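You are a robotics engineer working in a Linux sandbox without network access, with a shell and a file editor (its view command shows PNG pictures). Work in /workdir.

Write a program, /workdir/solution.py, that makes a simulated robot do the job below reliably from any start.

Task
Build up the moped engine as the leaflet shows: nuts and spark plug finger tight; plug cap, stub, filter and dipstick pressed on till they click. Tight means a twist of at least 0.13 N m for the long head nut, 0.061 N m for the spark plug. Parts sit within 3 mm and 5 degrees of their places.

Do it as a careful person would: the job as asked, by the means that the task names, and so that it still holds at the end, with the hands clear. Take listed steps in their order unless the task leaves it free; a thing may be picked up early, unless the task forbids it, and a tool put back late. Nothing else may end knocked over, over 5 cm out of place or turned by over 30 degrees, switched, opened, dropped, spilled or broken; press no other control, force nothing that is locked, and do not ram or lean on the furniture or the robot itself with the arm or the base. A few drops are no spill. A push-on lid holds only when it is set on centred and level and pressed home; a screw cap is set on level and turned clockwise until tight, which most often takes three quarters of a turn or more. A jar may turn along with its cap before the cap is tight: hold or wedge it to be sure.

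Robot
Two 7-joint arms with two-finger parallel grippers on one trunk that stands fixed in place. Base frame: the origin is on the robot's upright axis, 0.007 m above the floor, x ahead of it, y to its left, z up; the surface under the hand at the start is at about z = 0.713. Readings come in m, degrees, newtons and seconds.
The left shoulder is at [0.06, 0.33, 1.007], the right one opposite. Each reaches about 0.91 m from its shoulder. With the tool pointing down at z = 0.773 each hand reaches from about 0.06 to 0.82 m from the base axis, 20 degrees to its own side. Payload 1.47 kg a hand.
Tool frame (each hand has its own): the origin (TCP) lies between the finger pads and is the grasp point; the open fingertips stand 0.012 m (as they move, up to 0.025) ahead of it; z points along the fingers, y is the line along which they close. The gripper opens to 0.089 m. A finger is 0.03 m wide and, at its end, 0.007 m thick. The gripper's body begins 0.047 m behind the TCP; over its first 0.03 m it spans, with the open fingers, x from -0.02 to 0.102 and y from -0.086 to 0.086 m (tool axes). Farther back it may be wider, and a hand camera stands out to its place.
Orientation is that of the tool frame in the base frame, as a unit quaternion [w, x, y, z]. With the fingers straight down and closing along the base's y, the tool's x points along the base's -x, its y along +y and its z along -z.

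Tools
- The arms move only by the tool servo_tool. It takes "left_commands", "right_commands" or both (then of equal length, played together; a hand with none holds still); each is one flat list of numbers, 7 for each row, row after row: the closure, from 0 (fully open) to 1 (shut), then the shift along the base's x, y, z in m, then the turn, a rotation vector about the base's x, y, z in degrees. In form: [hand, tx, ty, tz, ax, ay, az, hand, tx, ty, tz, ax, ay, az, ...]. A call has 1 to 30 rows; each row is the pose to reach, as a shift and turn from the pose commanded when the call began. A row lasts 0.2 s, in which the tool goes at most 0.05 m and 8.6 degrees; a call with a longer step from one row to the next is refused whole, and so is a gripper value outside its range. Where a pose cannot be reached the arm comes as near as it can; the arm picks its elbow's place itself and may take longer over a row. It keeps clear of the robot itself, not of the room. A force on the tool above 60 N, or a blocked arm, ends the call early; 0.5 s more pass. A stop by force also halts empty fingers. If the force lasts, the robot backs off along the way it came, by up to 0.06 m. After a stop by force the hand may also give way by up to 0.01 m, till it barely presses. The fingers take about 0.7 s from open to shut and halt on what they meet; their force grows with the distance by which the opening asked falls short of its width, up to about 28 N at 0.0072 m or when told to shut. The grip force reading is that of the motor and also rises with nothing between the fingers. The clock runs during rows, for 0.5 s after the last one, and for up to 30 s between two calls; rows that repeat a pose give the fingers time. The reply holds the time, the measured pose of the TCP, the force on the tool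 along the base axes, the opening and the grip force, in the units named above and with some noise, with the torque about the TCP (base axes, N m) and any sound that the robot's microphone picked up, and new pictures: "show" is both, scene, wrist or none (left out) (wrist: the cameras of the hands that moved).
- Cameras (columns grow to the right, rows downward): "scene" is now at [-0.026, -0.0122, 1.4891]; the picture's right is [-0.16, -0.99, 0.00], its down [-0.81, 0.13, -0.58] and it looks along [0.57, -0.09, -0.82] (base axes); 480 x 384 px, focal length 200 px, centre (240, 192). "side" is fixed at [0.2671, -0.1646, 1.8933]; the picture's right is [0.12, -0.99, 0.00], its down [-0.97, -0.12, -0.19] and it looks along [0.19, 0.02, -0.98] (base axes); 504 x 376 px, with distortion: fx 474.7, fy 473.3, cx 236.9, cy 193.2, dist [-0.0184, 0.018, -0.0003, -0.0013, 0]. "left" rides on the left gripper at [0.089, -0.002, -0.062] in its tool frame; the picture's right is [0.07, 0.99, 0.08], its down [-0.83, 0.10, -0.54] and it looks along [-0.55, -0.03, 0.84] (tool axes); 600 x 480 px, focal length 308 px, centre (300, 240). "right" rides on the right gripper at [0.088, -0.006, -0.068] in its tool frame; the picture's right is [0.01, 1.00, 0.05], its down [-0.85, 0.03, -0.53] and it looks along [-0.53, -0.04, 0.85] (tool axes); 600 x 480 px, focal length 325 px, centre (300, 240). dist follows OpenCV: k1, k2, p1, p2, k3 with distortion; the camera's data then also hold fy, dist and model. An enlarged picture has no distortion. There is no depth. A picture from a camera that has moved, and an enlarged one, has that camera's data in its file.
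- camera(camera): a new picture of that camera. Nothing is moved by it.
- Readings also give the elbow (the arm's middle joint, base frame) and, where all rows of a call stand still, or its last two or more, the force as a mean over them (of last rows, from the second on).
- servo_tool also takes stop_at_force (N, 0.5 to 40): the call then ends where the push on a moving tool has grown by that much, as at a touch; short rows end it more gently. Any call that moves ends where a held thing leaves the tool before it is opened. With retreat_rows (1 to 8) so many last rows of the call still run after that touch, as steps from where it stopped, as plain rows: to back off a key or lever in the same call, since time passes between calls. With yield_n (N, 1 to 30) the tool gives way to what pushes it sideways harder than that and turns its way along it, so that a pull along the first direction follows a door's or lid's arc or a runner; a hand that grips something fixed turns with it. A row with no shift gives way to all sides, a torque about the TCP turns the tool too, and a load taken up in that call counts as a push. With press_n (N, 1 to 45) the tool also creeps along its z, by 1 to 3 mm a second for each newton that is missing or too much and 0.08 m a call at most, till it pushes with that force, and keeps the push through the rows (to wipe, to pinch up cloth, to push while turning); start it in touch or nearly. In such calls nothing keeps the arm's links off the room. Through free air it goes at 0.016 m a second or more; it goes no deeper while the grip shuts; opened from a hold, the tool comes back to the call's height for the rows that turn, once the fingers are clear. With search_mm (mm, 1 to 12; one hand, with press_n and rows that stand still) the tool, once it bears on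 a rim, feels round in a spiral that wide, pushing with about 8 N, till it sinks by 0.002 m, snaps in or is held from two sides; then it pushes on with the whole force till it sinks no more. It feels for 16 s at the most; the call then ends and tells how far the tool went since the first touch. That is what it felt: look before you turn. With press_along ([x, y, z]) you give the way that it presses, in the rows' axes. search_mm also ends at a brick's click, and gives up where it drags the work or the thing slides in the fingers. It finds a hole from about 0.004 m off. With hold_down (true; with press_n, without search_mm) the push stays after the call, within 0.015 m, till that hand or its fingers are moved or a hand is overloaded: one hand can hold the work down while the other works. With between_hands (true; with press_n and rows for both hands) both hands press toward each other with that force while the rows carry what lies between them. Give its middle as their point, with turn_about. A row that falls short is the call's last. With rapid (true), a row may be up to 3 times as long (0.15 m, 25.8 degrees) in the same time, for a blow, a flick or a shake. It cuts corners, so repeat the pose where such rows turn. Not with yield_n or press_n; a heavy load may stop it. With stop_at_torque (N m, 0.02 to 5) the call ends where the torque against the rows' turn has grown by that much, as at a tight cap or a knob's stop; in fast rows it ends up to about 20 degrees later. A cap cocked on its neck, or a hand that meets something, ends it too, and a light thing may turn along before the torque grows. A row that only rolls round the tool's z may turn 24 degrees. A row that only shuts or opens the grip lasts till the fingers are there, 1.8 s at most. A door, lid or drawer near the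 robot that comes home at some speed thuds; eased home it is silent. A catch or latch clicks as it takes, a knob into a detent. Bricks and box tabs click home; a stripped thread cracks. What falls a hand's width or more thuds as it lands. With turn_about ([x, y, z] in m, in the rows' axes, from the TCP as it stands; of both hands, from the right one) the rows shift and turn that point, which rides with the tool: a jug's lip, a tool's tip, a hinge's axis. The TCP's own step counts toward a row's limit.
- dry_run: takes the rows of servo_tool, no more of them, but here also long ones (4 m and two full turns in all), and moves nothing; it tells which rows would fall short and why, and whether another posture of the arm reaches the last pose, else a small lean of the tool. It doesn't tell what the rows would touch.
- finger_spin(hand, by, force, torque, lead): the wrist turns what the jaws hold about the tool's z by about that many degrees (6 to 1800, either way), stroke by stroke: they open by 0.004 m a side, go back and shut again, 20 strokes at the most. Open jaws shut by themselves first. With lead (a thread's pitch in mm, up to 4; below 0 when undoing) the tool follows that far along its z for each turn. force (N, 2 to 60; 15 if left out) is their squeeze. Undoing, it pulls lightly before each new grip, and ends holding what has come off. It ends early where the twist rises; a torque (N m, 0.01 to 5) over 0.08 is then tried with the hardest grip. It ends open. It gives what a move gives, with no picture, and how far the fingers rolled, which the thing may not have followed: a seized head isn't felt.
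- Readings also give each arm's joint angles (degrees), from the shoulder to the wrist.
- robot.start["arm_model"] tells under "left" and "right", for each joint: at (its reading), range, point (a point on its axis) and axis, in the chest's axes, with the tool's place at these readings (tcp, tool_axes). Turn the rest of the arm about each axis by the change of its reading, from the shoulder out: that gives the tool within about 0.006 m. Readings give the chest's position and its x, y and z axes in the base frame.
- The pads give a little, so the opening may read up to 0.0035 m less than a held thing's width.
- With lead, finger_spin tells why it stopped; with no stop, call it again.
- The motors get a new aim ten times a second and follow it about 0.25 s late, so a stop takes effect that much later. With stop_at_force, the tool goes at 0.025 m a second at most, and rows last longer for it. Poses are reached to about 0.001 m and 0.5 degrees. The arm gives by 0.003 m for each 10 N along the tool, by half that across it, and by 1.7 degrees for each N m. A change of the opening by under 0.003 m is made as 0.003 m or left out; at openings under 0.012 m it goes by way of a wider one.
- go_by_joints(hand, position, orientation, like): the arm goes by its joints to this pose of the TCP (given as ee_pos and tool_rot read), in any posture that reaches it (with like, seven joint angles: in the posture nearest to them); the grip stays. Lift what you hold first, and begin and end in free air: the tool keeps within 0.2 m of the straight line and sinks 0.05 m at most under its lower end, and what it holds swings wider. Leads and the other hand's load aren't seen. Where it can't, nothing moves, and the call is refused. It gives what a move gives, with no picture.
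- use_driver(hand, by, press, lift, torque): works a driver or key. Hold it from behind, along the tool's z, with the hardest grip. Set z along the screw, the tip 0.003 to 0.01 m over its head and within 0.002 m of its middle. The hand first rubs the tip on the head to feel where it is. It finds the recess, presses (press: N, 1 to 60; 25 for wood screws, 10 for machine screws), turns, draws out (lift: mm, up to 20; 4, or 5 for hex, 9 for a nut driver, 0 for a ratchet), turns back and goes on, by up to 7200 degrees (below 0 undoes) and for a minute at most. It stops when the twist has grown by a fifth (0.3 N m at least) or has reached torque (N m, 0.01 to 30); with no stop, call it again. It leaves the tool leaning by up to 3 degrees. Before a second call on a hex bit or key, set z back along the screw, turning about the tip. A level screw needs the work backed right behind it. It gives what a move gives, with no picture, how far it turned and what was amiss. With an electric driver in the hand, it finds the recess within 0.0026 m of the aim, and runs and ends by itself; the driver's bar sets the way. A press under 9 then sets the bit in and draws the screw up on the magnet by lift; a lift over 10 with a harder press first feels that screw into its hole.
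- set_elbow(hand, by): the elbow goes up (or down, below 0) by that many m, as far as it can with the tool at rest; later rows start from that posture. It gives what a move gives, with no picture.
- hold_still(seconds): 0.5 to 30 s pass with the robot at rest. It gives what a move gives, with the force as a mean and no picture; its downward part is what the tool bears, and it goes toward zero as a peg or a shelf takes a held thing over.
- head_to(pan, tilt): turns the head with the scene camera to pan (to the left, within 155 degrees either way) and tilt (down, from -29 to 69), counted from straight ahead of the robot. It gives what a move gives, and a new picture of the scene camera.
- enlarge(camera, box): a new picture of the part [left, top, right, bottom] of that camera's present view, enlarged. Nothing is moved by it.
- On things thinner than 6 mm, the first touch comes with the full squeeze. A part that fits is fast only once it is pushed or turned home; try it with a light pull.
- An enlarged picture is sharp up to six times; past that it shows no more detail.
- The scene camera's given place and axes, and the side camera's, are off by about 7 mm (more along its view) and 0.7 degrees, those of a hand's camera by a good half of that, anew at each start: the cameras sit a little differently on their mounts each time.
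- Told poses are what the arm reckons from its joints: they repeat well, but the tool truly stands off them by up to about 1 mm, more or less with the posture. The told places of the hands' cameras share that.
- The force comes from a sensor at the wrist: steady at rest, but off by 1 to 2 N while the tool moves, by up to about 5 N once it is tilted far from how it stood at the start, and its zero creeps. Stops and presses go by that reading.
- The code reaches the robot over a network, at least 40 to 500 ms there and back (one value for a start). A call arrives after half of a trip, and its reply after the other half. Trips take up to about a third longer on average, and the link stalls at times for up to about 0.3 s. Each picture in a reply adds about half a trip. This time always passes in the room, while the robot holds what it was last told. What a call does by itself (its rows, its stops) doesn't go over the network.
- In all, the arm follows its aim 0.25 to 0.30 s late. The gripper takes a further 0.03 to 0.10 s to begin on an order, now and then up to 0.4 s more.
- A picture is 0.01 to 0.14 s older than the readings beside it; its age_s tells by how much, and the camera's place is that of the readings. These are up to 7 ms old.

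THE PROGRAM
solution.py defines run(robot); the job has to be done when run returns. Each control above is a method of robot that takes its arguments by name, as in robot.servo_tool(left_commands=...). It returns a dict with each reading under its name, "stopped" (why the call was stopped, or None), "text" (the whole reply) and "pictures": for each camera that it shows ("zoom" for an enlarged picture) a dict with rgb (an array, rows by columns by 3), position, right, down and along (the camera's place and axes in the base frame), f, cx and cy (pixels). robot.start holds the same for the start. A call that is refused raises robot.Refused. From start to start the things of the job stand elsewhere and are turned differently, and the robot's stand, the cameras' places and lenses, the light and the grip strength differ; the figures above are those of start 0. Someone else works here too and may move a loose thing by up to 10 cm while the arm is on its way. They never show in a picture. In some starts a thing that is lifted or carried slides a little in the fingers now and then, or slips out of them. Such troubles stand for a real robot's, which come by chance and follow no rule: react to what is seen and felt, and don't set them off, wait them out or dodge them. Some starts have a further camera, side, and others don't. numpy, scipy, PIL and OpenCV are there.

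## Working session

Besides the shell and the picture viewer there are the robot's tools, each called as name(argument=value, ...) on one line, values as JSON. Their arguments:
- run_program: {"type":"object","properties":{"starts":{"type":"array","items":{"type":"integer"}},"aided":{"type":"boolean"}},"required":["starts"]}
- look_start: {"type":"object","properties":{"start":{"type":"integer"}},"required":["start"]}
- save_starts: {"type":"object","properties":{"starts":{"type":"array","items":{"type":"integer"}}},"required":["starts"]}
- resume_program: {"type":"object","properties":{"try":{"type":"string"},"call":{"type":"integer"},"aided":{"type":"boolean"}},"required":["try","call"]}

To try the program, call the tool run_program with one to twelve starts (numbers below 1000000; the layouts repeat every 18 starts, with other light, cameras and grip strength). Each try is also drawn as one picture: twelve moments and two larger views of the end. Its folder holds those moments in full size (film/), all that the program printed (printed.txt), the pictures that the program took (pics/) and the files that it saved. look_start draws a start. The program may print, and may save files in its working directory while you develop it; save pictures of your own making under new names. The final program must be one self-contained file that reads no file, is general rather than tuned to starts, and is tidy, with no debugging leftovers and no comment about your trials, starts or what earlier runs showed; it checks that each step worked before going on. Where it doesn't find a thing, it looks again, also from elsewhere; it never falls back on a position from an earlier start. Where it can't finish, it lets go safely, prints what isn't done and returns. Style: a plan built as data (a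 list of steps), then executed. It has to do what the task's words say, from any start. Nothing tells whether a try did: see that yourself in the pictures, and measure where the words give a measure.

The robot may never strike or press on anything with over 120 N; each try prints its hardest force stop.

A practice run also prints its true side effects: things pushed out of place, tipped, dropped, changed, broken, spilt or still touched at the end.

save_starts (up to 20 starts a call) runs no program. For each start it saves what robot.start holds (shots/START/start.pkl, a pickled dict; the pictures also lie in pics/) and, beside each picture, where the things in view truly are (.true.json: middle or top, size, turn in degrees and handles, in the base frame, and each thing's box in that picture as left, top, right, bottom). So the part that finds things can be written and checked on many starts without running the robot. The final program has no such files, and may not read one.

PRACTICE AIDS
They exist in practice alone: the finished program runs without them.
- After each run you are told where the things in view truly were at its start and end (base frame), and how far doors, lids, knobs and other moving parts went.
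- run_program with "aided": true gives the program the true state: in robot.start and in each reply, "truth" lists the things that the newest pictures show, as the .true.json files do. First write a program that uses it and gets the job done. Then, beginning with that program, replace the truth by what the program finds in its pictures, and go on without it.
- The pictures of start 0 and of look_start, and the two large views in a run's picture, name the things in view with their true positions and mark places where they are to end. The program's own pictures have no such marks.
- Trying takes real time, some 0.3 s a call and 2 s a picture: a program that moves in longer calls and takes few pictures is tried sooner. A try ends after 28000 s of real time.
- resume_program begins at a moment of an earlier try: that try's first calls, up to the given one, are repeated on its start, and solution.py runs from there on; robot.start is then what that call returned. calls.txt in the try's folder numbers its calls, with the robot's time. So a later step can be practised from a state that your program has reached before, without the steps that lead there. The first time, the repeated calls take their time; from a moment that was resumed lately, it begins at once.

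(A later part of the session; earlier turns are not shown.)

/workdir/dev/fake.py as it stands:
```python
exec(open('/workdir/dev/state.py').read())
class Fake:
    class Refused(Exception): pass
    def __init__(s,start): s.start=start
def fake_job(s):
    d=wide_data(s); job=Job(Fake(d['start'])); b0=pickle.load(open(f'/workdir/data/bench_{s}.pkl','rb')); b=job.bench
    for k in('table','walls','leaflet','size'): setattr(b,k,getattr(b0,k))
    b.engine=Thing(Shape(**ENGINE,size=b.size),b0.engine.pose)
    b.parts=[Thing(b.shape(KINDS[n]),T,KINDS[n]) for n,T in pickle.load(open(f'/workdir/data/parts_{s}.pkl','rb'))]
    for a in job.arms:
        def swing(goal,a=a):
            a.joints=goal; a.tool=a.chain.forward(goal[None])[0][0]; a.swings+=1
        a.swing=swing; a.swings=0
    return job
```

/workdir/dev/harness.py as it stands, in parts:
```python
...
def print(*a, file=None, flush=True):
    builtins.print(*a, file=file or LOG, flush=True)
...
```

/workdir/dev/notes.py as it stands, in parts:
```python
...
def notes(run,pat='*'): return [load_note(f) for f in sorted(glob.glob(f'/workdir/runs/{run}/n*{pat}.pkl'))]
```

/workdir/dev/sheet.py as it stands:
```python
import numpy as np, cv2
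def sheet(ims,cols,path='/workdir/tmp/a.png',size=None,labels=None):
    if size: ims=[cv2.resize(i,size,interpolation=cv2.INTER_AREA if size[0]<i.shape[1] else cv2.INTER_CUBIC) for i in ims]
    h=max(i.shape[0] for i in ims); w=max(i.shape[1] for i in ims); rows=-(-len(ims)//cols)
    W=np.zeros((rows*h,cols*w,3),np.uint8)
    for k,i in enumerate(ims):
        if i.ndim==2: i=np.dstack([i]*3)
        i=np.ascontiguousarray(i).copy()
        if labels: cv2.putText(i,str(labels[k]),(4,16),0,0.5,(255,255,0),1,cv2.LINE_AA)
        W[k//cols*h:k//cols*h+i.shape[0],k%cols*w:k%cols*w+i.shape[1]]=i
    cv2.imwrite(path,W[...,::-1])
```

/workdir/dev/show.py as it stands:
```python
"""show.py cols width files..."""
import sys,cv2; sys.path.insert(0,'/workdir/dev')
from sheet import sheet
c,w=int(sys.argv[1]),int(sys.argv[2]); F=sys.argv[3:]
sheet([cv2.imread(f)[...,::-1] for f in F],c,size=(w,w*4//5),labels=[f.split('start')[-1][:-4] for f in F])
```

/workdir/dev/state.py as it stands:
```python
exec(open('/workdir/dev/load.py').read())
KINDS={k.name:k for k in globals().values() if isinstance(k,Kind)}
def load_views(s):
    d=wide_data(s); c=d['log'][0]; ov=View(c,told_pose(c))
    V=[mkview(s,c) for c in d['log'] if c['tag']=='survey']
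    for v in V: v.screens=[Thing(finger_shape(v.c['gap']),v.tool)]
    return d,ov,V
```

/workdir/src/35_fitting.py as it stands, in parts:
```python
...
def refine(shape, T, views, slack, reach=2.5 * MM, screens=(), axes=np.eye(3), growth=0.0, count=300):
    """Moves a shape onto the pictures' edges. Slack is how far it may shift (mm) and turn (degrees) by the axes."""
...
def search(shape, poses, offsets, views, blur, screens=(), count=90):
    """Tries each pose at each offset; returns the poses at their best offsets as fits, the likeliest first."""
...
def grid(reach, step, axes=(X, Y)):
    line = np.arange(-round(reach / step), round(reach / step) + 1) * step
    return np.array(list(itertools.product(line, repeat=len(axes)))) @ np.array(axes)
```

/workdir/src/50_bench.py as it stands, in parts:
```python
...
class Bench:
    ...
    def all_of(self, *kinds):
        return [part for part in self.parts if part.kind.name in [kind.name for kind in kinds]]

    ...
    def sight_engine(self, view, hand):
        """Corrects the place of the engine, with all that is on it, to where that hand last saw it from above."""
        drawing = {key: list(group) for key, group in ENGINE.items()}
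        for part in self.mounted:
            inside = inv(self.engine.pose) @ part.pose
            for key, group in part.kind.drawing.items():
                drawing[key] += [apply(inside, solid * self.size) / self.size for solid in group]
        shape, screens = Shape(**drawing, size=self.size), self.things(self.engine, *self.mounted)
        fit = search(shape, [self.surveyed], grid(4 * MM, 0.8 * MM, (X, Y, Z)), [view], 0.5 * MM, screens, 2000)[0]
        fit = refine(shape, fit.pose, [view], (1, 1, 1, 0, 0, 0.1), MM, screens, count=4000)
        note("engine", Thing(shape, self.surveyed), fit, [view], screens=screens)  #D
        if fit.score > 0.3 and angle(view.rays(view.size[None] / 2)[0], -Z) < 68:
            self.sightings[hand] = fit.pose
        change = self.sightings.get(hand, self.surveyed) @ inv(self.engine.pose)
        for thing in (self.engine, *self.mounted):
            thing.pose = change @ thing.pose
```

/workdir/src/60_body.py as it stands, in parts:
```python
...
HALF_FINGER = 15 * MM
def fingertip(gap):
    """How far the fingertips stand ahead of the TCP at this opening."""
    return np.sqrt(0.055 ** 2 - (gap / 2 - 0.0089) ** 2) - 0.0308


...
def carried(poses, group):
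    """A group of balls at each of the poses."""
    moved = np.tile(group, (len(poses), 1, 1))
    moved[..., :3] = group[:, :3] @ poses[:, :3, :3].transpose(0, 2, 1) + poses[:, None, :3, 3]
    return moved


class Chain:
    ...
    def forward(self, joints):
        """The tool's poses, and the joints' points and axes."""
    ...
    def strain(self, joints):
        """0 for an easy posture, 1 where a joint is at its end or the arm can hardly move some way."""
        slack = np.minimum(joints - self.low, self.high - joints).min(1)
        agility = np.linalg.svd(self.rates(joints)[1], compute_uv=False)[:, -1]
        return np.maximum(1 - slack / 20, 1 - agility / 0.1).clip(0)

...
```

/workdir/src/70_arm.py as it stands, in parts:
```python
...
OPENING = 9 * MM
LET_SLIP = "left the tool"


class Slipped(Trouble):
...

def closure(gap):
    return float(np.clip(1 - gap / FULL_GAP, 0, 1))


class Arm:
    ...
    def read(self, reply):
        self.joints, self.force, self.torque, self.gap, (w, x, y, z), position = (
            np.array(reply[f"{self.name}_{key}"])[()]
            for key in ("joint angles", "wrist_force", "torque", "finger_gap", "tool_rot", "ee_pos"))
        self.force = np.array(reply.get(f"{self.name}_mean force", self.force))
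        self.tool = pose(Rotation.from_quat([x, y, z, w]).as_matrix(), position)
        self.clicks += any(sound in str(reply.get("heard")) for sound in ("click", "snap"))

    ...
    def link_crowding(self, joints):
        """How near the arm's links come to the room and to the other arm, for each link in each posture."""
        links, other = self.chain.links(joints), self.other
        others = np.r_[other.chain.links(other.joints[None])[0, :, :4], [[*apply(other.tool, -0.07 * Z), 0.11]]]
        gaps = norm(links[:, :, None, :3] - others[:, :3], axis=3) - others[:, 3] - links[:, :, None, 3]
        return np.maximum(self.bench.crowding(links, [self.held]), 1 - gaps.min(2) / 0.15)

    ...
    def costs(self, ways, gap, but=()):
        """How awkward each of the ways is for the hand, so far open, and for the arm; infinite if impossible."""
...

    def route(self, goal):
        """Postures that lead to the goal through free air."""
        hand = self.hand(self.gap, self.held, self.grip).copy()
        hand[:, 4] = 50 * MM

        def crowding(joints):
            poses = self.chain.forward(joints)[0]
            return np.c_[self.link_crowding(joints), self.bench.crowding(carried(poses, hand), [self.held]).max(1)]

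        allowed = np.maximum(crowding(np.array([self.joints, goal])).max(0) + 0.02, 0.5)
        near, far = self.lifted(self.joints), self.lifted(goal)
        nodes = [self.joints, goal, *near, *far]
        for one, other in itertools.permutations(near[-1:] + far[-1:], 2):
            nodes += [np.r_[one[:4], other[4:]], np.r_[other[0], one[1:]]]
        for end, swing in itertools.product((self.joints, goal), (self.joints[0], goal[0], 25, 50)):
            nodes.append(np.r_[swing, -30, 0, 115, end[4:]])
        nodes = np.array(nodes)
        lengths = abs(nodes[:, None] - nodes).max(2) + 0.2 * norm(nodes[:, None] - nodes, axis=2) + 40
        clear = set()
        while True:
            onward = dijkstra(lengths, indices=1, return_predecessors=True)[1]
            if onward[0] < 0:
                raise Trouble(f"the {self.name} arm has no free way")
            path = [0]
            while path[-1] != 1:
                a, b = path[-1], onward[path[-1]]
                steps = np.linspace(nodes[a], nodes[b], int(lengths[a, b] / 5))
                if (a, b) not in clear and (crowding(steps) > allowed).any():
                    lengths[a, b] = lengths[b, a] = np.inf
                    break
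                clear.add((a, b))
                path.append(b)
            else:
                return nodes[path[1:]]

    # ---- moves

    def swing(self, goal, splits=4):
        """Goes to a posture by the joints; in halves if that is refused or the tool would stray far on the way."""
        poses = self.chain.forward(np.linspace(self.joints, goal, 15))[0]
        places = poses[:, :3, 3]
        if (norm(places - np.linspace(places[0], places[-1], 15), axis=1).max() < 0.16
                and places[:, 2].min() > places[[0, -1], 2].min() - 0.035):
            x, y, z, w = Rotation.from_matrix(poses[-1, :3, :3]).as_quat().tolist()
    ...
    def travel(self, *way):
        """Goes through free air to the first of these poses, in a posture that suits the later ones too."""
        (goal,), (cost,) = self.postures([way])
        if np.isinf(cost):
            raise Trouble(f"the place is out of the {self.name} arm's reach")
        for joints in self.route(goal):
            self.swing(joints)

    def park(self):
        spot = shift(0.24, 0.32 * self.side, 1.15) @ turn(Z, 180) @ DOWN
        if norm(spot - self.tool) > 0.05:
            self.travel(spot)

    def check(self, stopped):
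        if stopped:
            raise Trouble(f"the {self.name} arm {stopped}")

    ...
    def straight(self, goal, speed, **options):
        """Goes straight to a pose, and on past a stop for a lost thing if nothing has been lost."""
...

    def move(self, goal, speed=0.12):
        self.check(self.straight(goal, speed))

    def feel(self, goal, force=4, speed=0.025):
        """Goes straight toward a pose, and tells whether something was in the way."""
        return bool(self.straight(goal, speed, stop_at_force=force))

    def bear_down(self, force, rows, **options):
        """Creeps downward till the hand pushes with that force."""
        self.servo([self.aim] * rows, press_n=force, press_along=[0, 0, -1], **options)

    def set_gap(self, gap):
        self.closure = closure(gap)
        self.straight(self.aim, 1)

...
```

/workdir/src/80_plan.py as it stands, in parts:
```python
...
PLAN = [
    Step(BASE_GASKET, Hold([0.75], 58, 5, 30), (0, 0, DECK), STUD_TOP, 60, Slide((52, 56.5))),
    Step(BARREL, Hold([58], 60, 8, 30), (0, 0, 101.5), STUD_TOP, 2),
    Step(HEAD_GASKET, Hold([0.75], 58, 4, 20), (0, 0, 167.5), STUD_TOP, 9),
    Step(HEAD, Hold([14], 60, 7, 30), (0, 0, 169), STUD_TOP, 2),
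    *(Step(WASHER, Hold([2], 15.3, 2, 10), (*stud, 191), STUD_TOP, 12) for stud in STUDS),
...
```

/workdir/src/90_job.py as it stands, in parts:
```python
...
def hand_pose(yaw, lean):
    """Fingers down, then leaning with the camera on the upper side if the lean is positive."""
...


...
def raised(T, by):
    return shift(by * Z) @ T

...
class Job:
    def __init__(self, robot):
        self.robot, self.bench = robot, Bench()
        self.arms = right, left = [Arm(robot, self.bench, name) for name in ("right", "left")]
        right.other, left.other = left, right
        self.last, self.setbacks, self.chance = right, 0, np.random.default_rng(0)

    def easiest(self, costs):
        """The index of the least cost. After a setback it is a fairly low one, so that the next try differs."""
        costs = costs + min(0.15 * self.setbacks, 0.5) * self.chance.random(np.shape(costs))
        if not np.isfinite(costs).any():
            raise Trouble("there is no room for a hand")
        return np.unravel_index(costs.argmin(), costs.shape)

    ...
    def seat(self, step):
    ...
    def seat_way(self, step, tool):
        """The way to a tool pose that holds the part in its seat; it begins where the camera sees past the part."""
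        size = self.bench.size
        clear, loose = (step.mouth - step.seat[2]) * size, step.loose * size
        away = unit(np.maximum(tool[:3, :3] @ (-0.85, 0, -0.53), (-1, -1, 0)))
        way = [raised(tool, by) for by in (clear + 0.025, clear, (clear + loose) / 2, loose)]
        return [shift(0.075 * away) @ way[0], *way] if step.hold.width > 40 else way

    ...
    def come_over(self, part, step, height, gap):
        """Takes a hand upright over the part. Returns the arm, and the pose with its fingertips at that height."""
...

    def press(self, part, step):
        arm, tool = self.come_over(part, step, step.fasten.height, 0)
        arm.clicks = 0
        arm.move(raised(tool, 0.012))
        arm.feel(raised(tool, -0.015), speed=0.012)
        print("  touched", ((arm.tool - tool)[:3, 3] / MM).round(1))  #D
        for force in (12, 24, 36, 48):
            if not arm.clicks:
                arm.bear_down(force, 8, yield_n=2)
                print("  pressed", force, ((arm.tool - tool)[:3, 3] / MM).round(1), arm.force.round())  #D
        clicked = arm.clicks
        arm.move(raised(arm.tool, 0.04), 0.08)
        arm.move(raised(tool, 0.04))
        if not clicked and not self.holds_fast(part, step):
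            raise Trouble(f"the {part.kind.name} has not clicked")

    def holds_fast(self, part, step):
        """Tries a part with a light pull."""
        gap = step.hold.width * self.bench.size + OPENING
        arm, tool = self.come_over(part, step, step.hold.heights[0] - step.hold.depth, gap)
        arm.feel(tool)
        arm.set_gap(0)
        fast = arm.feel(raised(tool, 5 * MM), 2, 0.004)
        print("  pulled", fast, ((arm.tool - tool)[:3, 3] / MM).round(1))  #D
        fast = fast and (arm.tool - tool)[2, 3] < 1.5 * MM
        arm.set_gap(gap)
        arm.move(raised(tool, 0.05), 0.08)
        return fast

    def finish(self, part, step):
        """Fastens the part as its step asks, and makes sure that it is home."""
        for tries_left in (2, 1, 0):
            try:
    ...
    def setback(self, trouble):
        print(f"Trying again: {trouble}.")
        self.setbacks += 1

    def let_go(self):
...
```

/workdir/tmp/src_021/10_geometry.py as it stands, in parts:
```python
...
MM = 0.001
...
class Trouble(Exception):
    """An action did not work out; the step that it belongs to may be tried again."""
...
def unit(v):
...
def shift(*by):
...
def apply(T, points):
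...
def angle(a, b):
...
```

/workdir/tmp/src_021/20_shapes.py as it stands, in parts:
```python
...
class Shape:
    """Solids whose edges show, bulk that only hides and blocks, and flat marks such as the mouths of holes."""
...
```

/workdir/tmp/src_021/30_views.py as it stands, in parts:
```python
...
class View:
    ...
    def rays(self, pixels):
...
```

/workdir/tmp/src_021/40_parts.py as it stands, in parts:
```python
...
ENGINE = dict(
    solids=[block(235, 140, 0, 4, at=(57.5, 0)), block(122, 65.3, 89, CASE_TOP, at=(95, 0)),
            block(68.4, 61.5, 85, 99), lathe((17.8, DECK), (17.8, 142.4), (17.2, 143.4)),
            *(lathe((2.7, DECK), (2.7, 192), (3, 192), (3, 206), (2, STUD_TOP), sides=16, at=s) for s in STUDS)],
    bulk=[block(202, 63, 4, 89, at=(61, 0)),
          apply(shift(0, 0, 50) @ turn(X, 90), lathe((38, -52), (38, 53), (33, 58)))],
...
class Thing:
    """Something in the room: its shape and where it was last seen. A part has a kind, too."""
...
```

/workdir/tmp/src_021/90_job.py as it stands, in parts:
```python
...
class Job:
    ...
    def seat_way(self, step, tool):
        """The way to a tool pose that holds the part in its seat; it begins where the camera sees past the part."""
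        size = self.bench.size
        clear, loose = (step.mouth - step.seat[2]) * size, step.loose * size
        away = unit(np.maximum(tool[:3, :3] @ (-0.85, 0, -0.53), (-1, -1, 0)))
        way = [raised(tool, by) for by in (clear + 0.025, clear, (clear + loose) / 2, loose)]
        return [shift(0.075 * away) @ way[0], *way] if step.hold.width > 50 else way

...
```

```bash
cd /workdir && cat src/35_fitting.py; sed -n 1,110p src/30_views.py
```

```text
# ---------------------------------------------------------------- fitting shapes to pictures

Fit = namedtuple("Fit", "pose score growth")


def outline(shape, T, view, count, screens=()):
    """Points of a shape's edges that a view shows: in the base frame, in pixels, and the edges' normals there."""
    points, directions = shape.contour(apply(inv(T), view.eye), count)
    points, directions = apply(T, points), directions @ T[:3, :3].T
    seen = view.sees(points, screens)
    points, pixels = points[seen], view.project(points[seen])
    along = unit(view.project(points + 0.1 * MM * directions[seen]) - pixels)
    return points, pixels, along[:, ::-1] * (1, -1)


def nearest_edges(view, pixels, normals, reach):
    """How far along each normal the picture has an edge (pixels), and how clear that edge is (0 to 1)."""
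    step = max(0.6, reach / 12)
    offsets = np.arange(-np.ceil(reach / step) - 2, np.ceil(reach / step) + 3) * step
    across = pixels[:, None] + offsets[:, None] * normals[:, None]
    aside = np.linspace(-3, 3, 5)[:, None, None, None] * (normals[:, None, ::-1] * (1, -1))
    profile = sample(view.smooth, across + aside).mean(0)
    slope = norm(profile[:, 2:] - profile[:, :-2], axis=2) / (2 * step)
    before, here, after = slope[:, :-2], slope[:, 1:-1], slope[:, 2:]
    clarity = here ** 2 / (here ** 2 + view.grain ** 2)
    merit = clarity * here ** 0.4 * np.exp(-1.5 * (offsets[2:-2] / reach) ** 2) * ((here >= before) & (here > after))
    best = np.arange(len(pixels)), merit.argmax(1)
    vertex = (after - before)[best] / np.maximum(2 * (2 * here - before - after)[best], 1e-9)
    return offsets[2:-2][best[1]] + step * vertex.clip(-1, 1), clarity[best] * (merit[best] > 0)


def doubled(normals):
    return np.c_[normals[:, 0] ** 2 - normals[:, 1] ** 2, 2 * normals[:, 0] * normals[:, 1]]


def agreement(view, pixels, normals):
    """For each point, how well the picture's edges run the way that the normals ask (-1 to 1)."""
    return np.sum(sample(view.edges, pixels) * doubled(normals), 1)


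def likeness(shape, T, views, screens=(), count=300):
    """The share of a shape's edges that the views bear out; little counts if most of it is hidden."""
    values = np.concatenate([agreement(v, *outline(shape, T, v, count, screens)[1:]) for v in views])
    return values.sum() / max(len(values), 50 * len(views))


def refine(shape, T, views, slack, reach=2.5 * MM, screens=(), axes=np.eye(3), growth=0.0, count=300):
    """Moves a shape onto the pictures' edges. Slack is how far it may shift (mm) and turn (degrees) by the axes."""
    spread = np.r_[np.multiply(slack[:3], MM), np.radians(slack[3:]), growth]
    moved, size = np.zeros(7), 1.0
    for window in np.r_[reach, np.geomspace(reach, 0.45 * MM, 6), 0.45 * MM]:
        centre, rows, misses = apply(T, shape.middle), [np.eye(7)], [-moved]
        for view in views:
            points, pixels, normals = outline(shape, T, view, count, screens)
            if len(points) < 3:
                continue
            span = max(window / view.pixel_size(centre), 1.8)
            miss, clarity = nearest_edges(view, pixels, normals, span)
            motions = [*axes.T[:, None], *np.cross(axes.T[:, None], points - centre), points - T[:3, 3]]
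            rates = np.array([np.sum((view.project(points + 1e-5 * m) - pixels) * normals, 1) / 1e-5 for m in motions])
            noise = np.hypot(0.8, 0.25 * MM / view.pixel_size(centre))
            weight = np.sqrt(clarity / (1 + (3 * miss / span) ** 2)) / noise
            rows.append(rates.T * spread * weight[:, None])
            misses.append(miss * weight)
        step = np.linalg.lstsq(np.concatenate(rows), np.concatenate(misses), rcond=None)[0]
        moved += step
        step = step * spread
        size *= 1 + step[6]
        change = pose(Rotation.from_rotvec(axes @ step[3:6]).as_matrix(), axes @ step[:3])
        T = about(centre, change) @ T @ pose(np.eye(3) * (1 + step[6]))
    return Fit(pose(T[:3, :3] / size, T[:3, 3]), likeness(shape, T, views, screens, max(count, 300)), size)


def search(shape, poses, offsets, views, blur, screens=(), count=90):
    """Tries each pose at each offset; returns the poses at their best offsets as fits, the likeliest first."""
    scores, counted = np.zeros((len(poses), len(offsets))), np.zeros(len(poses))
    for view in views:
        field = view.blurred_edges(blur / view.pixel_size(poses[0][:3, 3]))
        lens = view.lens
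        moves = (offsets @ lens).T.astype(np.float32)
        for k, T in enumerate(poses):
            points, _, normals = outline(shape, T, view, count, screens)
            if len(points):
                u, v, w = (m[:, None] + p for m, p in zip(moves, ((points - view.eye) @ lens).T.astype(np.float32)))
                found = cv2.remap(field, u / w, v / w, cv2.INTER_NEAREST).reshape(len(offsets), -1)
                scores[k] += found @ doubled(normals).ravel().astype(np.float32)
                counted[k] += len(points)
    scores /= np.maximum(counted, 0.2 * count * len(views))[:, None]
    return [Fit(shift(offsets[scores[k].argmax()]) @ poses[k], scores[k].max(), 1) for k in np.argsort(-scores.max(1))]


def grid(reach, step, axes=(X, Y)):
    line = np.arange(-round(reach / step), round(reach / step) + 1) * step
    return np.array(list(itertools.product(line, repeat=len(axes)))) @ np.array(axes)


# ---------------------------------------------------------------- pictures

def told_pose(picture):
    axes = np.array([picture["right"], picture["down"], picture["along"]]).T
    return pose(Rotation.from_matrix(axes).as_matrix(), picture["position"])


def sample(image, pixels):
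    """Image values at (column, row) positions, whatever the layout of these."""
    flat = np.nan_to_num(pixels.reshape(-1, 2) - 0.5).clip(-9, 9999).astype(np.float32)
    padded = np.pad(flat, ((0, 1024 - len(flat) % 1024), (0, 0))).reshape(-1, 1024, 2)
    values = cv2.remap(image, padded, None, cv2.INTER_LINEAR, borderMode=cv2.BORDER_REPLICATE)
    return values.reshape(-1, *image.shape[2:])[:len(flat)].reshape(pixels.shape[:-1] + image.shape[2:])


def edge_field(tones, grain=0.008):
    """Edge direction as a doubled angle, of length 1 on a clear edge and near 0 on plain ground."""
    du, dv = (cv2.Scharr(tones, cv2.CV_32F, *order, scale=1 / 32) for order in ((1, 0), (0, 1)))
    uu, vv, uv = (cv2.transform(product, np.ones((1, 3))) for product in (du * du, dv * dv, du * dv))
    power = uu + vv + max(9 * np.median((uu + vv)[::4, ::4]), grain ** 2)
    return np.dstack([(uu - vv) / power, 2 * uv / power])


class View:
    """A picture, its camera's pose, and the things that ride in front of that camera."""

    def __init__(self, picture, camera, screens=()):
        self.rgb, self.f, self.centre = picture["rgb"], picture["f"], np.array([picture["cx"], picture["cy"]])
        self.size = np.array(self.rgb.shape[1::-1])
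        self.camera, self.screens, self.blurs, self.ground = camera, list(screens), {}, None

    @property
    def eye(self):
        return self.camera[:3, 3]

    @property
    def lens(self):
        """Takes an offset from the eye to homogeneous array indices."""
        return self.camera[:3, :3] @ [[self.f, 0, 0], [0, self.f, 0], [*self.centre - 0.5, 1]]

    def project(self, points):
        local = (points - self.eye) @ self.camera[:3, :3]
        return self.centre + self.f * local[..., :2] / np.maximum(local[..., 2:], 1e-3)

    def rays(self, pixels):
        return unit(np.c_[(pixels - self.centre) / self.f, np.ones(len(pixels))]) @ self.camera[:3, :3].T

    def pixel_size(self, point):
        return max((point - self.eye) @ self.camera[:3, 2], 1e-3) / self.f

    def sees(self, points, screens=()):
        pixels = self.project(points)
        seen = ((pixels > 2) & (pixels < self.size - 2)).all(1)
        for group, margin in ((self.screens, 0.6 * MM), (screens, -0.4 * MM)):
            for thing in group:
                seen[seen] = ~thing.hides(points[seen], self.eye, margin)
        return seen

    def cover(self, things):
        """A picture that is 1 on these things and 0 elsewhere."""
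        mask = np.zeros(self.rgb.shape[:2], np.uint8)
        for thing in things:
            for piece in thing.shape.pieces:
                corners = self.project(apply(thing.pose, piece.reshape(-1, 3))).clip(-9999, 9999)
                cv2.fillConvexPoly(mask, cv2.convexHull(corners.astype(np.int32)), 1)
        return mask

    def without_print(self, width):
        """This view with dark marks of up to that angular width wiped off bright ground."""
        rgb = cv2.morphologyEx(self.rgb, cv2.MORPH_CLOSE, np.ones((int(width * self.f) | 1,) * 2))
        return View(dict(rgb=rgb, f=self.f, cx=self.centre[0], cy=self.centre[1]), self.camera, self.screens)

    def flatten(self, image, cells):
        """An image of this view, laid onto a flat grid of points."""
        rows, columns = np.array(cells.shape[:2]) - 1
        origin = cells[0, 0]
        frame = np.c_[(cells[0, -1] - origin) / columns, (cells[-1, 0] - origin) / rows, origin - self.eye]
        return cv2.warpPerspective(image, self.lens.T @ frame, (columns + 1, rows + 1),
                                   flags=cv2.INTER_LINEAR | cv2.WARP_INVERSE_MAP)

    @cached_property
    def smooth(self):
        return cv2.GaussianBlur(self.rgb.astype(np.float32), (0, 0), 0.8)

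    @cached_property
    def grain(self):
        return max(1.0, 2 * np.median(norm(np.diff(self.smooth[::4], axis=1), axis=2)))

    @cached_property
    def tones(self):
        """Lightness and two colour differences, scaled so that an edge counts alike in light and shade."""
        red, green, blue = np.log(self.smooth + 40).transpose(2, 0, 1)
        return np.dstack([(red + green + blue) / 3, 1.3 * (red - green), (red + green) / 2 - blue])

    @cached_property
    def edges(self):
        return edge_field(self.tones)

    def blurred_edges(self, pixels):
        level = round(2 * np.log2(np.clip(pixels, 0.5, 30)))
        if level not in self.blurs:
            self.blurs[level] = cv2.GaussianBlur(self.edges, (0, 0), 2 ** (level / 2))
        return self.blurs[level]


def track_features(views):
    """Spots that several views show: for each sighting its spot, its view and its ray in the camera."""
    sift = cv2.SIFT_create(1500, contrastThreshold=0.008, enable_precise_upscale=True)
    pixels, looks = [], []
    for view in views:
```

```bash
cd /workdir && cat dev/notes.py; ls runs/025_start24/n076*_engine.jpg runs/025_start24/n077*.jpg; python3 dev/show.py 2 700 runs/025_start24/n0767*engine.jpg runs/025_start24/n0767*after.jpg
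```

```text
exec(open('/workdir/dev/state.py').read())
def load_note(f):
    d=pickle.load(open(f,'rb')); d['V']=[View(v,v['camera'],[Thing(finger_shape(round(v['gap'],4)),v['tool'])]) for v in d['views']]; d['name']=f.split('start')[-1][:-4]; return d
def notes(run,pat='*'): return [load_note(f) for f in sorted(glob.glob(f'/workdir/runs/{run}/n*{pat}.pkl'))]
runs/025_start24/n0767_156_engine.jpg
runs/025_start24/n0773_158_engine.jpg
runs/025_start24/n0773_159_after.jpg
runs/025_start24/n0776_160_locate.jpg
runs/025_start24/n0779_161_hover.jpg
```

View /workdir/tmp/a.png

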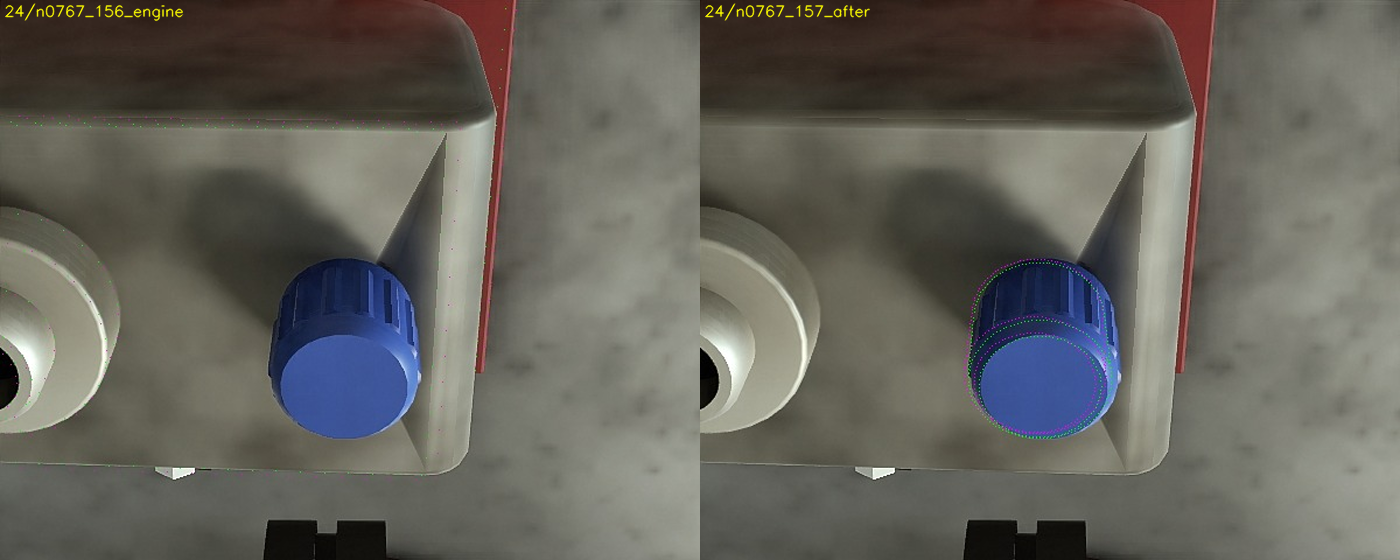

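```bash
cd /workdir && cat > dev/t_x.py <<'EOF'
import re,glob,numpy as np
np.set_printoptions(suppress=True,precision=1,linewidth=200)
for f in sorted(glob.glob('/workdir/runs/025*/log.txt')):
    R=[];st=0
    for l in open(f):
        if l.startswith('STEP'): st=int(l.split()[1])
        m=re.search(r'_engine ([\d.-]+) \[(.*)\]',l)
        if m: R.append([st,float(m[1]),*map(float,m[2].split())])
    R=np.array(R); med=np.median(R[:,2:],0); d=np.linalg.norm(R[:,2:]-med,axis=1)
    print(f[-16:-8],len(R),'med',med,'sd',R[:,2:].std(0),'max',np.linalg.norm(R[:,2:],axis=1).max().round(1),' '.join(f'{int(r[0])}:{r[1]}{r[2:]}' for r in R[d>1.9]))
EOF
python3 dev/t_x.py
```

```text
_start21 1 med [-0.2 -0.4 -0.4] sd [0. 0. 0.] max 0.6 
_start24 47 med [0.1 0.1 0.1] sd [0.9 0.6 1.2] max 6.2 4:0.65[0.1 0.  2.3] 5:0.61[-1.6  0.5  1.1] 6:0.58[-1.  -1.   1.8] 8:0.57[ 1.8 -0.2  1. ] 15:0.74[-3.1  1.5 -5.1] 15:0.72[-2.8  1.4 -4.7]
_start25 49 med [-0.1  0.   0.6] sd [0.3 0.4 0.5] max 1.6 
_start29 50 med [-0.1 -0.4  0.3] sd [0.3 0.6 0.4] max 1.8 4:0.68[0.2 1.5 0.7]
_start31 4 med [1.3 0.1 0.7] sd [0.6 0.2 1. ] max 1.7 0:0.74[ 0.  -0.5 -1.5]
_start34 50 med [0.1 0.7 0.6] sd [1.2 0.9 1.3] max 5.7 5:0.59[ 0.2 -0.3  3.5] 7:0.63[-0.1 -0.6  3.2] 8:0.49[ 5.1  2.6 -0.3] 8:0.5[ 4.7  2.4 -0.2] 10:0.49[0.  3.4 0.9] 10:0.61[ 1.7 -0.   3.8] 10:0.68[-0.3  0.5  4.3] 11:0.59[0.4 1.  2.6] 13:0.81[-0.6 -0.2 -1.8] 15:0.61[-1.6  1.1 -0.2] 15:0.65[-1.4  0.6 -0.7] 16:0.56[ 0.1 -0.9 -1. ] 16:0.56[ 0.1 -0.9 -1.1]
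```

```bash
cd /workdir && cat > dev/t_x.py <<'EOF'
exec(open('/workdir/dev/notes.py').read())
np.set_printoptions(suppress=True,precision=1,linewidth=200)
for s in sys.argv[1:]:
    R={}
    for d in notes(f'025_start{s}','_engine'):
        size=d['size']; v=d['V'][0]
        drawing = {key: list(group) for key, group in ENGINE.items()}
        for n,T in d['mounted']:
            inside=inv(d['engine'])@T
            for key,group in KINDS[n].drawing.items(): drawing[key]+=[apply(inside,solid*size)/size for solid in group]
        shape=Shape(**drawing,size=size)
        screens=[Thing(Shape(**KINDS[n].drawing,size=size),T) for n,T in d['things'] if n and not any(np.allclose(T,M) for _,M in d['mounted'])]
        ray=v.rays(v.size[None]/2)[0]; a=unit(np.cross(ray,Z+.01*X)); axes=np.c_[a,np.cross(ray,a),ray]
        f0=search(shape,[d['pose']],grid(4*MM,.5*MM,axes.T[:2]),[v],.5*MM,screens,2000)[0]
        R.setdefault('old',[]).append([d['fit'][1],*(d['fit'][0]-d['pose'])[:3,3]/MM])
        for sl in (0,.1,.25):
            f=refine(shape,f0.pose,[v],(1,1,sl,0,0,0),MM,screens,axes,count=4000)
            R.setdefault(sl,[]).append([f.score,*(f.pose-d['pose'])[:3,3]/MM])
    for k,r in R.items():
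        r=np.array(r); print(s,k,round(r[:,0].mean(),3),'med',np.median(r[:,1:],0),'sd',r[:,1:].std(0).round(2)*10,'max',np.sort(norm(r[:,1:]-np.median(r[:,1:],0),axis=1))[-4:])
EOF
(python3 dev/t_x.py 24 25 > tmp/o1 & python3 dev/t_x.py 29 34 > tmp/o2; wait; cat tmp/o1 tmp/o2)
```

```text
24 old 0.682 med [-0.   0.1  0.1] sd [ 8.4  6.  12.3] max [2.2 2.2 5.8 6.2]
24 0 0.676 med [0.1 0.2 0.1] sd [5.7 3.8 3.8] max [1.5 1.6 1.7 1.8]
24 0.1 0.677 med [0.1 0.2 0.1] sd [5.7 4.  3.6] max [1.5 1.6 1.7 1.8]
24 0.25 0.678 med [0.1 0.2 0.1] sd [5.9 4.2 4.1] max [1.5 1.5 1.8 1.9]
25 old 0.648 med [-0.   0.   0.6] sd [3.5 4.  4.6] max [1.  1.1 1.1 1.1]
25 0 0.631 med [-0. -0. -0.] sd [2.7 2.  1.6] max [0.6 0.6 0.7 1. ]
25 0.1 0.635 med [-0.   0.1  0.1] sd [2.7 2.1 1.9] max [0.6 0.7 0.7 1. ]
25 0.25 0.642 med [-0.1  0.1  0.3] sd [3.  2.7 3.1] max [0.7 0.7 0.7 0.9]
29 old 0.691 med [-0.1 -0.4  0.3] sd [3.2 5.8 4.1] max [1.4 1.5 1.5 2. ]
29 0 0.681 med [-0.  -0.2  0. ] sd [3.  5.3 2.4] max [1.1 1.1 1.2 1.4]
29 0.1 0.683 med [-0.  -0.3  0.1] sd [2.9 5.2 2.3] max [1.1 1.1 1.2 1.4]
29 0.25 0.686 med [-0.  -0.4  0.2] sd [2.8 5.3 2.4] max [1.  1.1 1.4 1.8]
34 old 0.66 med [0.1 0.7 0.6] sd [11.6  8.8 12.8] max [3.7 3.8 5.  5.4]
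34 0 0.647 med [0.1 0.4 0.3] sd [5.3 7.3 5.1] max [1.6 1.6 1.8 2.3]
34 0.1 0.65 med [0.1 0.5 0.3] sd [5.3 7.2 5.1] max [1.5 1.7 1.7 2.2]
34 0.25 0.656 med [0.1 0.7 0.4] sd [5.4 7.2 6.2] max [1.7 1.8 1.9 2. ]
```

```bash
cd /workdir && cp -r src tmp/src_025 && cat > tmp/ed.py <<'EOF'
import re
def sub(f,a,b,n=1):
    p='/workdir/src/'+f; s=open(p).read(); assert s.count(a)>=1,(f,a); assert n==0 or s.count(a)==n,(f,a,s.count(a)); open(p,'w').write(s.replace(a,b))
EOF
cat > tmp/e1.py <<'EOF'
exec(open('/workdir/tmp/ed.py').read())
sub('50_bench.py','''        fit = search(shape, [self.surveyed], grid(4 * MM, 0.8 * MM, (X, Y, Z)), [view], 0.5 * MM, screens, 2000)[0]
        fit = refine(shape, fit.pose, [view], (1, 1, 1, 0, 0, 0.1), MM, screens, count=4000)
''','''        sight = view.rays(view.size[None] / 2)[0]
        axes = Rotation.align_vectors(sight, Z)[0].as_matrix()
        fit = search(shape, [self.surveyed], grid(4 * MM, 0.5 * MM, axes.T[:2]), [view], 0.5 * MM, screens, 2000)[0]
        fit = refine(shape, fit.pose, [view], (1, 1, 0.3, 0, 0, 0), MM, screens, axes, count=4000)
''')
sub('50_bench.py','angle(view.rays(view.size[None] / 2)[0], -Z) < 68','angle(sight, -Z) < 68')
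s=open('/workdir/src/70_arm.py').read()
a=s.index('    def route(self, goal):'); b=s.index('    # ---- moves')
s=s[:a]+'''    def route(self, goal):
        """Postures that lead to the goal through free air, with as much room as can be had."""
        hand = self.hand(self.gap, self.held, self.grip).copy()
        hand[:, 4] = 50 * MM

        def crowding(joints):
            poses = self.chain.forward(joints)[0]
            return np.c_[self.link_crowding(joints), self.bench.crowding(carried(poses, hand), [self.held]).max(1)]

        ends = np.array([self.joints, goal])
        near, far = map(self.lifted, ends)
        nodes = [*ends, *near, *far]
        for one, other in itertools.permutations(near[-1:] + far[-1:], 2):
            nodes += [np.r_[one[:4], other[4:]], np.r_[other[0], one[1:]]]
        for end, swing in itertools.product(ends, (*ends[:, 0], 25, 50)):
            nodes.append(np.r_[swing, -30, 0, 115, end[4:]])
        at_ends = crowding(ends)
        for tolerable in (0.5, 0.6, 0.7) if at_ends[1].max() < 0.97 else ():
            allowed = np.maximum(at_ends.max(0) + 0.02, tolerable)
            path = shortest_path(np.array(nodes), lambda steps: (crowding(steps) <= allowed).all())
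            if path:
                return path
            for end in ends:
                beside = end + CHANCE.normal(0, 15, (80, 7))
                beside = beside[self.chain.strain(beside) < 0.75]
                nodes += list(beside[np.argsort(crowding(np.r_[beside, (beside + end) / 2]).reshape(2, len(beside), -1)
                                                .max(2).sum(0))[:5]])
        raise Trouble(f"the {self.name} arm has no free way")

'''+s[b:]
s=s.replace('''def closure(gap):''','''def shortest_path(nodes, is_free):
    """The postures that lead from the first node to the second along free edges, if there are any."""
    lengths = abs(nodes[:, None] - nodes).max(2) + 0.2 * norm(nodes[:, None] - nodes, axis=2) + 40
    free, path = set(), [0]
    while path[-1] != 1:
        a, b = path[-1], dijkstra(lengths, indices=1, return_predecessors=True)[1][path[-1]]
        if b < 0:
            return []
        if (a, b) in free or is_free(np.linspace(nodes[a], nodes[b], int(lengths[a, b] / 5))):
            free.add((a, b))
            path.append(b)
        else:
            lengths[a, b] = lengths[b, a] = np.inf
            path = [0]
    return list(nodes[path[1:]])


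def closure(gap):''')
s=s.replace('''LET_SLIP = "left the tool"
''','''LET_SLIP = "left the tool"
CHANCE = np.random.default_rng(0)
''')
s=s.replace('''    def move(self, goal, speed=0.12):
        self.check(self.straight(goal, speed))
''','''    def move(self, goal):
        self.check(self.straight(goal, 0.025, stop_at_force=15))
''')
s=s.replace('''                nodes += list(beside[np.argsort(crowding(np.r_[beside, (beside + end) / 2]).reshape(2, len(beside), -1)
                                                .max(2).sum(0))[:5]])
''','''                nodes += list(beside[np.argsort(crowding(beside).max(1) + crowding((beside + end) / 2).max(1))[:5]])
''')
open('/workdir/src/70_arm.py','w').write(s)
s=open('/workdir/src/90_job.py').read()
s=re.sub(r'(arm\.move\(.*), 0\.0[468]\)\n',lambda m: m[1]+')\n' if m[1].count('(')==m[1].count(')')+1 else m[0],s)
open('/workdir/src/90_job.py','w').write(s)
sub('90_job.py','self.last, self.setbacks, self.chance = right, 0, np.random.default_rng(0)','self.last, self.setbacks, self.rest = right, 0, None')
sub('90_job.py','self.chance.random','CHANCE.random')
sub('90_job.py','step.hold.width > 40','step.hold.width > 50')
s=open('/workdir/src/90_job.py').read()
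a=s.index('    def press(self, part, step):'); b=s.index('    def holds_fast(')
s=s[:a]+'''    def press(self, part, step):
        """Presses a part home. If it makes no click, it is tried with a pull and then pressed once more."""
        if not self.clicks_home(part, step):
            fast = self.holds_fast(part, step)
            if not self.clicks_home(part, step) and not fast:
                raise Trouble(f"the {part.kind.name} has not clicked")

    def clicks_home(self, part, step):
        """Pushes on a part's top, harder and harder, and tells whether it was heard or felt to click."""
        arm, tool = self.come_over(part, step, step.fasten.height, 0)

        def touch():
            arm.move(raised(tool, 8 * MM))
            arm.feel(raised(tool, -10 * MM), speed=0.008)
            return arm.tool[2, 3]

        arm.clicks, before = 0, touch()
        print("  touched", ((arm.tool - tool)[:3, 3] / MM).round(1))  #D
        for force in (15, 30, 45):
            if not arm.clicks:
                arm.bear_down(force, 8, yield_n=2)
                print("  pressed", force, ((arm.tool - tool)[:3, 3] / MM).round(1), arm.force.round())  #D
        if not arm.clicks:
            arm.feel(raised(arm.aim, -5 * MM), 7, 0.002)
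            print("  pressed more", ((arm.tool - tool)[:3, 3] / MM).round(1), arm.force.round())  #D
        arm.straight(raised(arm.aim, 0.035), 0.03)
        clicked = arm.clicks or before - touch() > 0.8 * MM
        print("  sunk", round((before - arm.tool[2, 3]) / MM, 1))  #D
        arm.move(raised(tool, 0.04))
        return clicked

'''+s[b:]
open('/workdir/src/90_job.py','w').write(s)
sub('90_job.py','''        print(f"Trying again: {trouble}.")
        self.setbacks += 1
''','''        """Counts a trouble, and takes an empty hand off what it may touch."""
        print(f"Trying again: {trouble}.")
        self.setbacks += 1
        arm = self.last
        if not arm.held and self.bench.crowding(carried(arm.tool[None], arm.hand(arm.gap))).max() > 0:
            with suppress(Trouble):
                arm.set_gap(arm.gap + 4 * MM)
                arm.move(raised(arm.tool, 0.06))
''')
EOF
python3 tmp/e1.py && grep -n "\.move(" src/90_job.py; cat dev/t_pat.py; cat dev/par.sh; dev/spy.sh 025_start34 624 630
```

```text
199:        arm.move(grasp @ shift(-0.03 * Z))
204:                arm.move(raised(arm.tool, reach + 0.5 * MM))
216:        arm.move(grasp @ shift(-0.06 * Z))
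248:        arm.move(raised(arm.tool, 0.05))
291:            arm.move(tool(clear + 20))
311:                    arm.move(raised(arm.tool, (clear + 20 - self.height(part, step)) * bench.size))
312:                    arm.move(self.seat_way(step, tool())[0])
315:            arm.move(raised(arm.tool, (clear + 30 - self.height(part, step)) * bench.size))
381:            arm.move(way(k)[1])
382:        arm.move(way(k)[0])
386:        arm.move(raised(tool, 0.025))
393:        arm.move(raised(arm.tool, 0.045))
409:            arm.move(raised(tool, 8 * MM))
425:        arm.move(raised(tool, 0.04))
438:        arm.move(raised(tool, 0.05))
469:                arm.move(raised(arm.tool, 0.06))
482:                    arm.move(above)
exec(open('/workdir/dev/fake.py').read())
for s in map(int,sys.argv[1:]):
    job=fake_job(s); b=job.bench; out=f'{s}'
    for a in job.arms: a.park()
    step=PLAN[0]; part=b.all_of(step.kind)[0]; seat=job.seat(step)
    for lean,past in ((56,0),(66,0),(80,10),(90,14)):
        res=[]
        for k in range(4):
            gap=(53,58)[k%2]*b.size; yaw=heading(seat[:,0])+90*k
            T=shift(apply(seat,1.5*b.size*Z))@hand_pose(yaw,lean)@shift(HALF_FINGER,0,past*MM-fingertip(gap))
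            way=[raised(T,.05)@shift(-.06*Z),raised(T,.05),raised(T,.025),raised(T,.002)]
            for a in job.arms: res.append((a.costs([way],gap,[part])[0],f'{a.name[0]}{k}'))
        out+=f' |{lean}: '+' '.join(f'{n}:{c:.1f}' for c,n in sorted(res)[:3] if c<9)
    print(out,flush=True)
#!/bin/bash
(python $1 18 19 20 21 22 23 24 25 26 > tmp/o1 2>&1 & python $1 27 28 29 30 31 32 33 34 35 > tmp/o2 2>&1; wait; cat tmp/o1 tmp/o2)
624 1835.0 stop_at_force: 4 right: ([1.0 0.0001 -0.0001 -0.0271 0.0061 0.1023 0.0006] 12) -> ee_pos: [0.5211 -0.002 1.005] F: [0.1 -0.2 0.8] torque: [0.02 0.04 0.0] gap: 0.0 gf: 22.5 stopped: "stopped in row 9 (right hand): force
625 1837.3 press_n: 12 press_along: [0 0 -1] yield_n: 2 right: ([1.0 0.0 0.0 0.0 0.0 0.0 0.0] 8) -> ee_pos: [0.522 -0.0018 1.005] F: [-1.4 -1.2 12.2] mean force: [-1.07 -0.89 10.36] torque: [-0.06 0.09 0.0] gap: 0.0 gf: 22.4 
626 1839.7 press_n: 24 press_along: [0 0 -1] yield_n: 2 right: ([1.0 0.0 0.0 0.0 0.0 0.0 0.0] 8) -> ee_pos: [0.523 -0.0013 1.0043] F: [-0.9 -0.9 24.1] mean force: [-1.32 -1.39 21.77] torque: [-0.11 0.11 0.0] gap: 0.0 gf: 22.1 
627 1842.2 press_n: 36 press_along: [0 0 -1] yield_n: 2 right: ([1.0 0.0 0.0 0.0 0.0 0.0 0.0] 8) -> ee_pos: [0.5214 -0.0025 1.0036] F: [-2.6 -2.5 35.9] mean force: [-2.96 -2.76 33.73] torque: [-0.06 0.14 0.01] gap: 0.0 gf: 22.2 heard: snap
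628 1843.5 right: ([1.0 -0.0004 -0.0005 0.0393 0.1319 -0.1015 -0.0209] 3) -> ee_pos: [0.5179 -0.0058 1.0139] F: [0.0 0.2 -1.1] torque: [-0.06 -0.02 0.0] gap: 0.0 gf: 21.6 
629 1844.9 right: ([1.0 0.0034 0.0033 0.0313 0.5228 -0.6988 0.0015] 2) -> ee_pos: [0.5206 -0.0027 1.0455] F: [0.3 0.1 -0.8] torque: [-0.02 0.02 0.0] gap: 0.0 gf: 22.7 
630 1844.9 enlarge camera: right box: [155.74 84.97 435.03 308.4] ->  2.15 times; it has an f cx and cy of its own: 
```

```bash
cd /workdir && cat > tmp/e1.py <<'EOF'
exec(open('/workdir/tmp/ed.py').read())
sub('90_job.py','''
        def touch():
            arm.move(raised(tool, 8 * MM))
            arm.feel(raised(tool, -10 * MM), speed=0.008)
            return arm.tool[2, 3]

        arm.clicks, before = 0, touch()
''','''        arm.move(raised(tool, 8 * MM))
        arm.clicks = 0
        arm.feel(raised(tool, -10 * MM), speed=0.008)
        before = arm.tool[2, 3]
''')
sub('90_job.py','''        arm.straight(raised(arm.aim, 0.035), 0.03)
        clicked = arm.clicks or before - touch() > 0.8 * MM
''','''        arm.bear_down(3, 12, yield_n=2)
        clicked = arm.clicks or before - arm.tool[2, 3] > 0.8 * MM
''')
sub('90_job.py','''                arm.move(raised(arm.tool, 0.06))
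''','''                arm.straight(raised(arm.tool, 0.06), 0.025)
''')
EOF
python3 tmp/e1.py; cat > dev/t_pat.py <<'EOF'
exec(open('/workdir/dev/fake.py').read())
for s in map(int,sys.argv[1:]):
    job=fake_job(s); b=job.bench; out=f'{s}'
    for a in job.arms: a.park(); a.gap=.066
    step=PLAN[0]; part=b.all_of(step.kind)[0]; seat=job.seat(step); part.pose=raised(seat,.035); size=b.size; gaps=np.tile(step.fasten.gaps,2)*size
    for lean in (90,80):
        res=[]
        for k in range(4):
            down=seat@shift(1.5*size*Z)@hand_pose(90*k,lean)@shift(HALF_FINGER,0,14*MM-fingertip(gaps[k]))
            way=[raised(down, 0.055) @ shift(-0.06 * Z), *(raised(down, by) for by in (0.055, 0.025, 0.002))]
            for a in job.arms: res.append((a.costs([way],.066,[part])[0],f'{a.name[0]}{k}',a,way))
        out+=f' |{lean}:'
        for c,n,a,way in sorted(res,key=lambda r:r[0])[:3]:
            if c<9:
                t=time.time(); a.swings=0; j=a.joints
                try: a.travel(*way); n+=f'/{a.swings}'; a.park(); n+=f'/{a.swings}'
                except Trouble: n+='X'; a.swing(j)
                out+=f' {n}:{c:.1f}({time.time()-t:.0f}s)'
    print(out,flush=True)
EOF
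time dev/par.sh dev/t_pat.py
```

```text
18 |90: l2/2/4:0.4(0s) |80: l2/2/4:0.2(0s) l3/3/6:0.5(1s) r3/2/4:0.6(2s)
19 |90: r3/2/5:0.5(3s) l3/2/4:0.6(3s) |80: r3/2/4:0.4(0s) l2/2/4:0.4(0s) l3/3/5:0.5(4s)
20 |90: l2/2/4:0.4(0s) |80: l2/2/4:0.2(0s) r3/2/5:0.6(3s)
21 |90: r3/3/5:0.6(5s) |80: l2/2/4:0.4(0s) r3/2/4:0.8(5s)
22 |90: l2/2/4:0.2(0s) |80: l2/2/4:0.2(0s) l3/2/4:0.5(0s) r3/2/4:0.5(0s)
23 |90: r3/2/4:0.4(3s) |80: l2/2/4:0.4(0s) r3/2/4:0.4(5s) l3/2/4:0.7(3s)
24 |90: l2/2/4:0.4(0s) |80: l2/2/4:0.2(0s) r3/2/4:0.5(3s) l3/2/4:0.8(3s)
25 |90: l2/2/4:0.2(0s) l3/2/4:0.4(3s) r3/2/4:0.4(2s) |80: l2/2/4:0.2(0s) l3/3/6:0.3(1s) r3/2/4:0.4(0s)
26 |90: r3/3/6:0.4(2s) l3/2/4:0.9(2s) |80: l3/3/6:0.4(1s) r3/2/4:0.5(2s) l2/2/4:0.5(0s)
27 |90: l2/2/4:0.2(0s) |80: l2/2/4:0.2(0s) r3/2/4:0.6(0s) l3/2/4:0.7(0s)
28 |90: l2/2/4:0.4(0s) l3/2/4:0.6(0s) r3/2/4:0.6(0s) |80: l2/2/4:0.2(0s) l3/2/4:0.3(0s) r3/2/4:0.3(0s)
29 |90: r3/2/4:0.4(0s) l3/2/4:0.4(0s) |80: r3/2/4:0.3(0s) l3/2/4:0.4(2s) l2/2/4:0.5(0s)
30 |90: l2/2/4:0.2(0s) |80: l2/2/4:0.2(0s) r3/2/4:0.4(0s) l3/3/6:0.5(1s)
31 |90: r3/2/4:0.4(0s) l3/2/4:0.4(2s) l2/2/4:0.4(0s) |80: l2/2/4:0.2(0s) r3/2/4:0.3(0s) l3/2/4:0.4(0s)
32 |90: l2/2/4:0.3(0s) r3/2/4:0.4(2s) l3/2/4:0.4(2s) |80: l2/2/4:0.2(0s) r3/2/4:0.4(0s) l3/2/4:0.4(0s)
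33 |90: l3/2/4:0.4(3s) r3/2/4:0.4(2s) |80: l3/2/4:0.4(0s) r3/2/4:0.4(0s) l2/2/4:0.5(0s)
34 |90: l2/2/4:0.4(0s) |80: l2/2/4:0.2(0s) l3/3/6:0.5(1s) r3/2/4:0.5(0s)
35 |90: l2/2/4:0.4(2s) l3/3/5:0.4(3s) r3/2/4:0.5(2s) |80: l2/2/4:0.3(0s) l3/2/4:0.4(3s) r3/2/4:0.4(2s)
real	1m5.693s
user	1m46.370s
sys	0m0.570s
```

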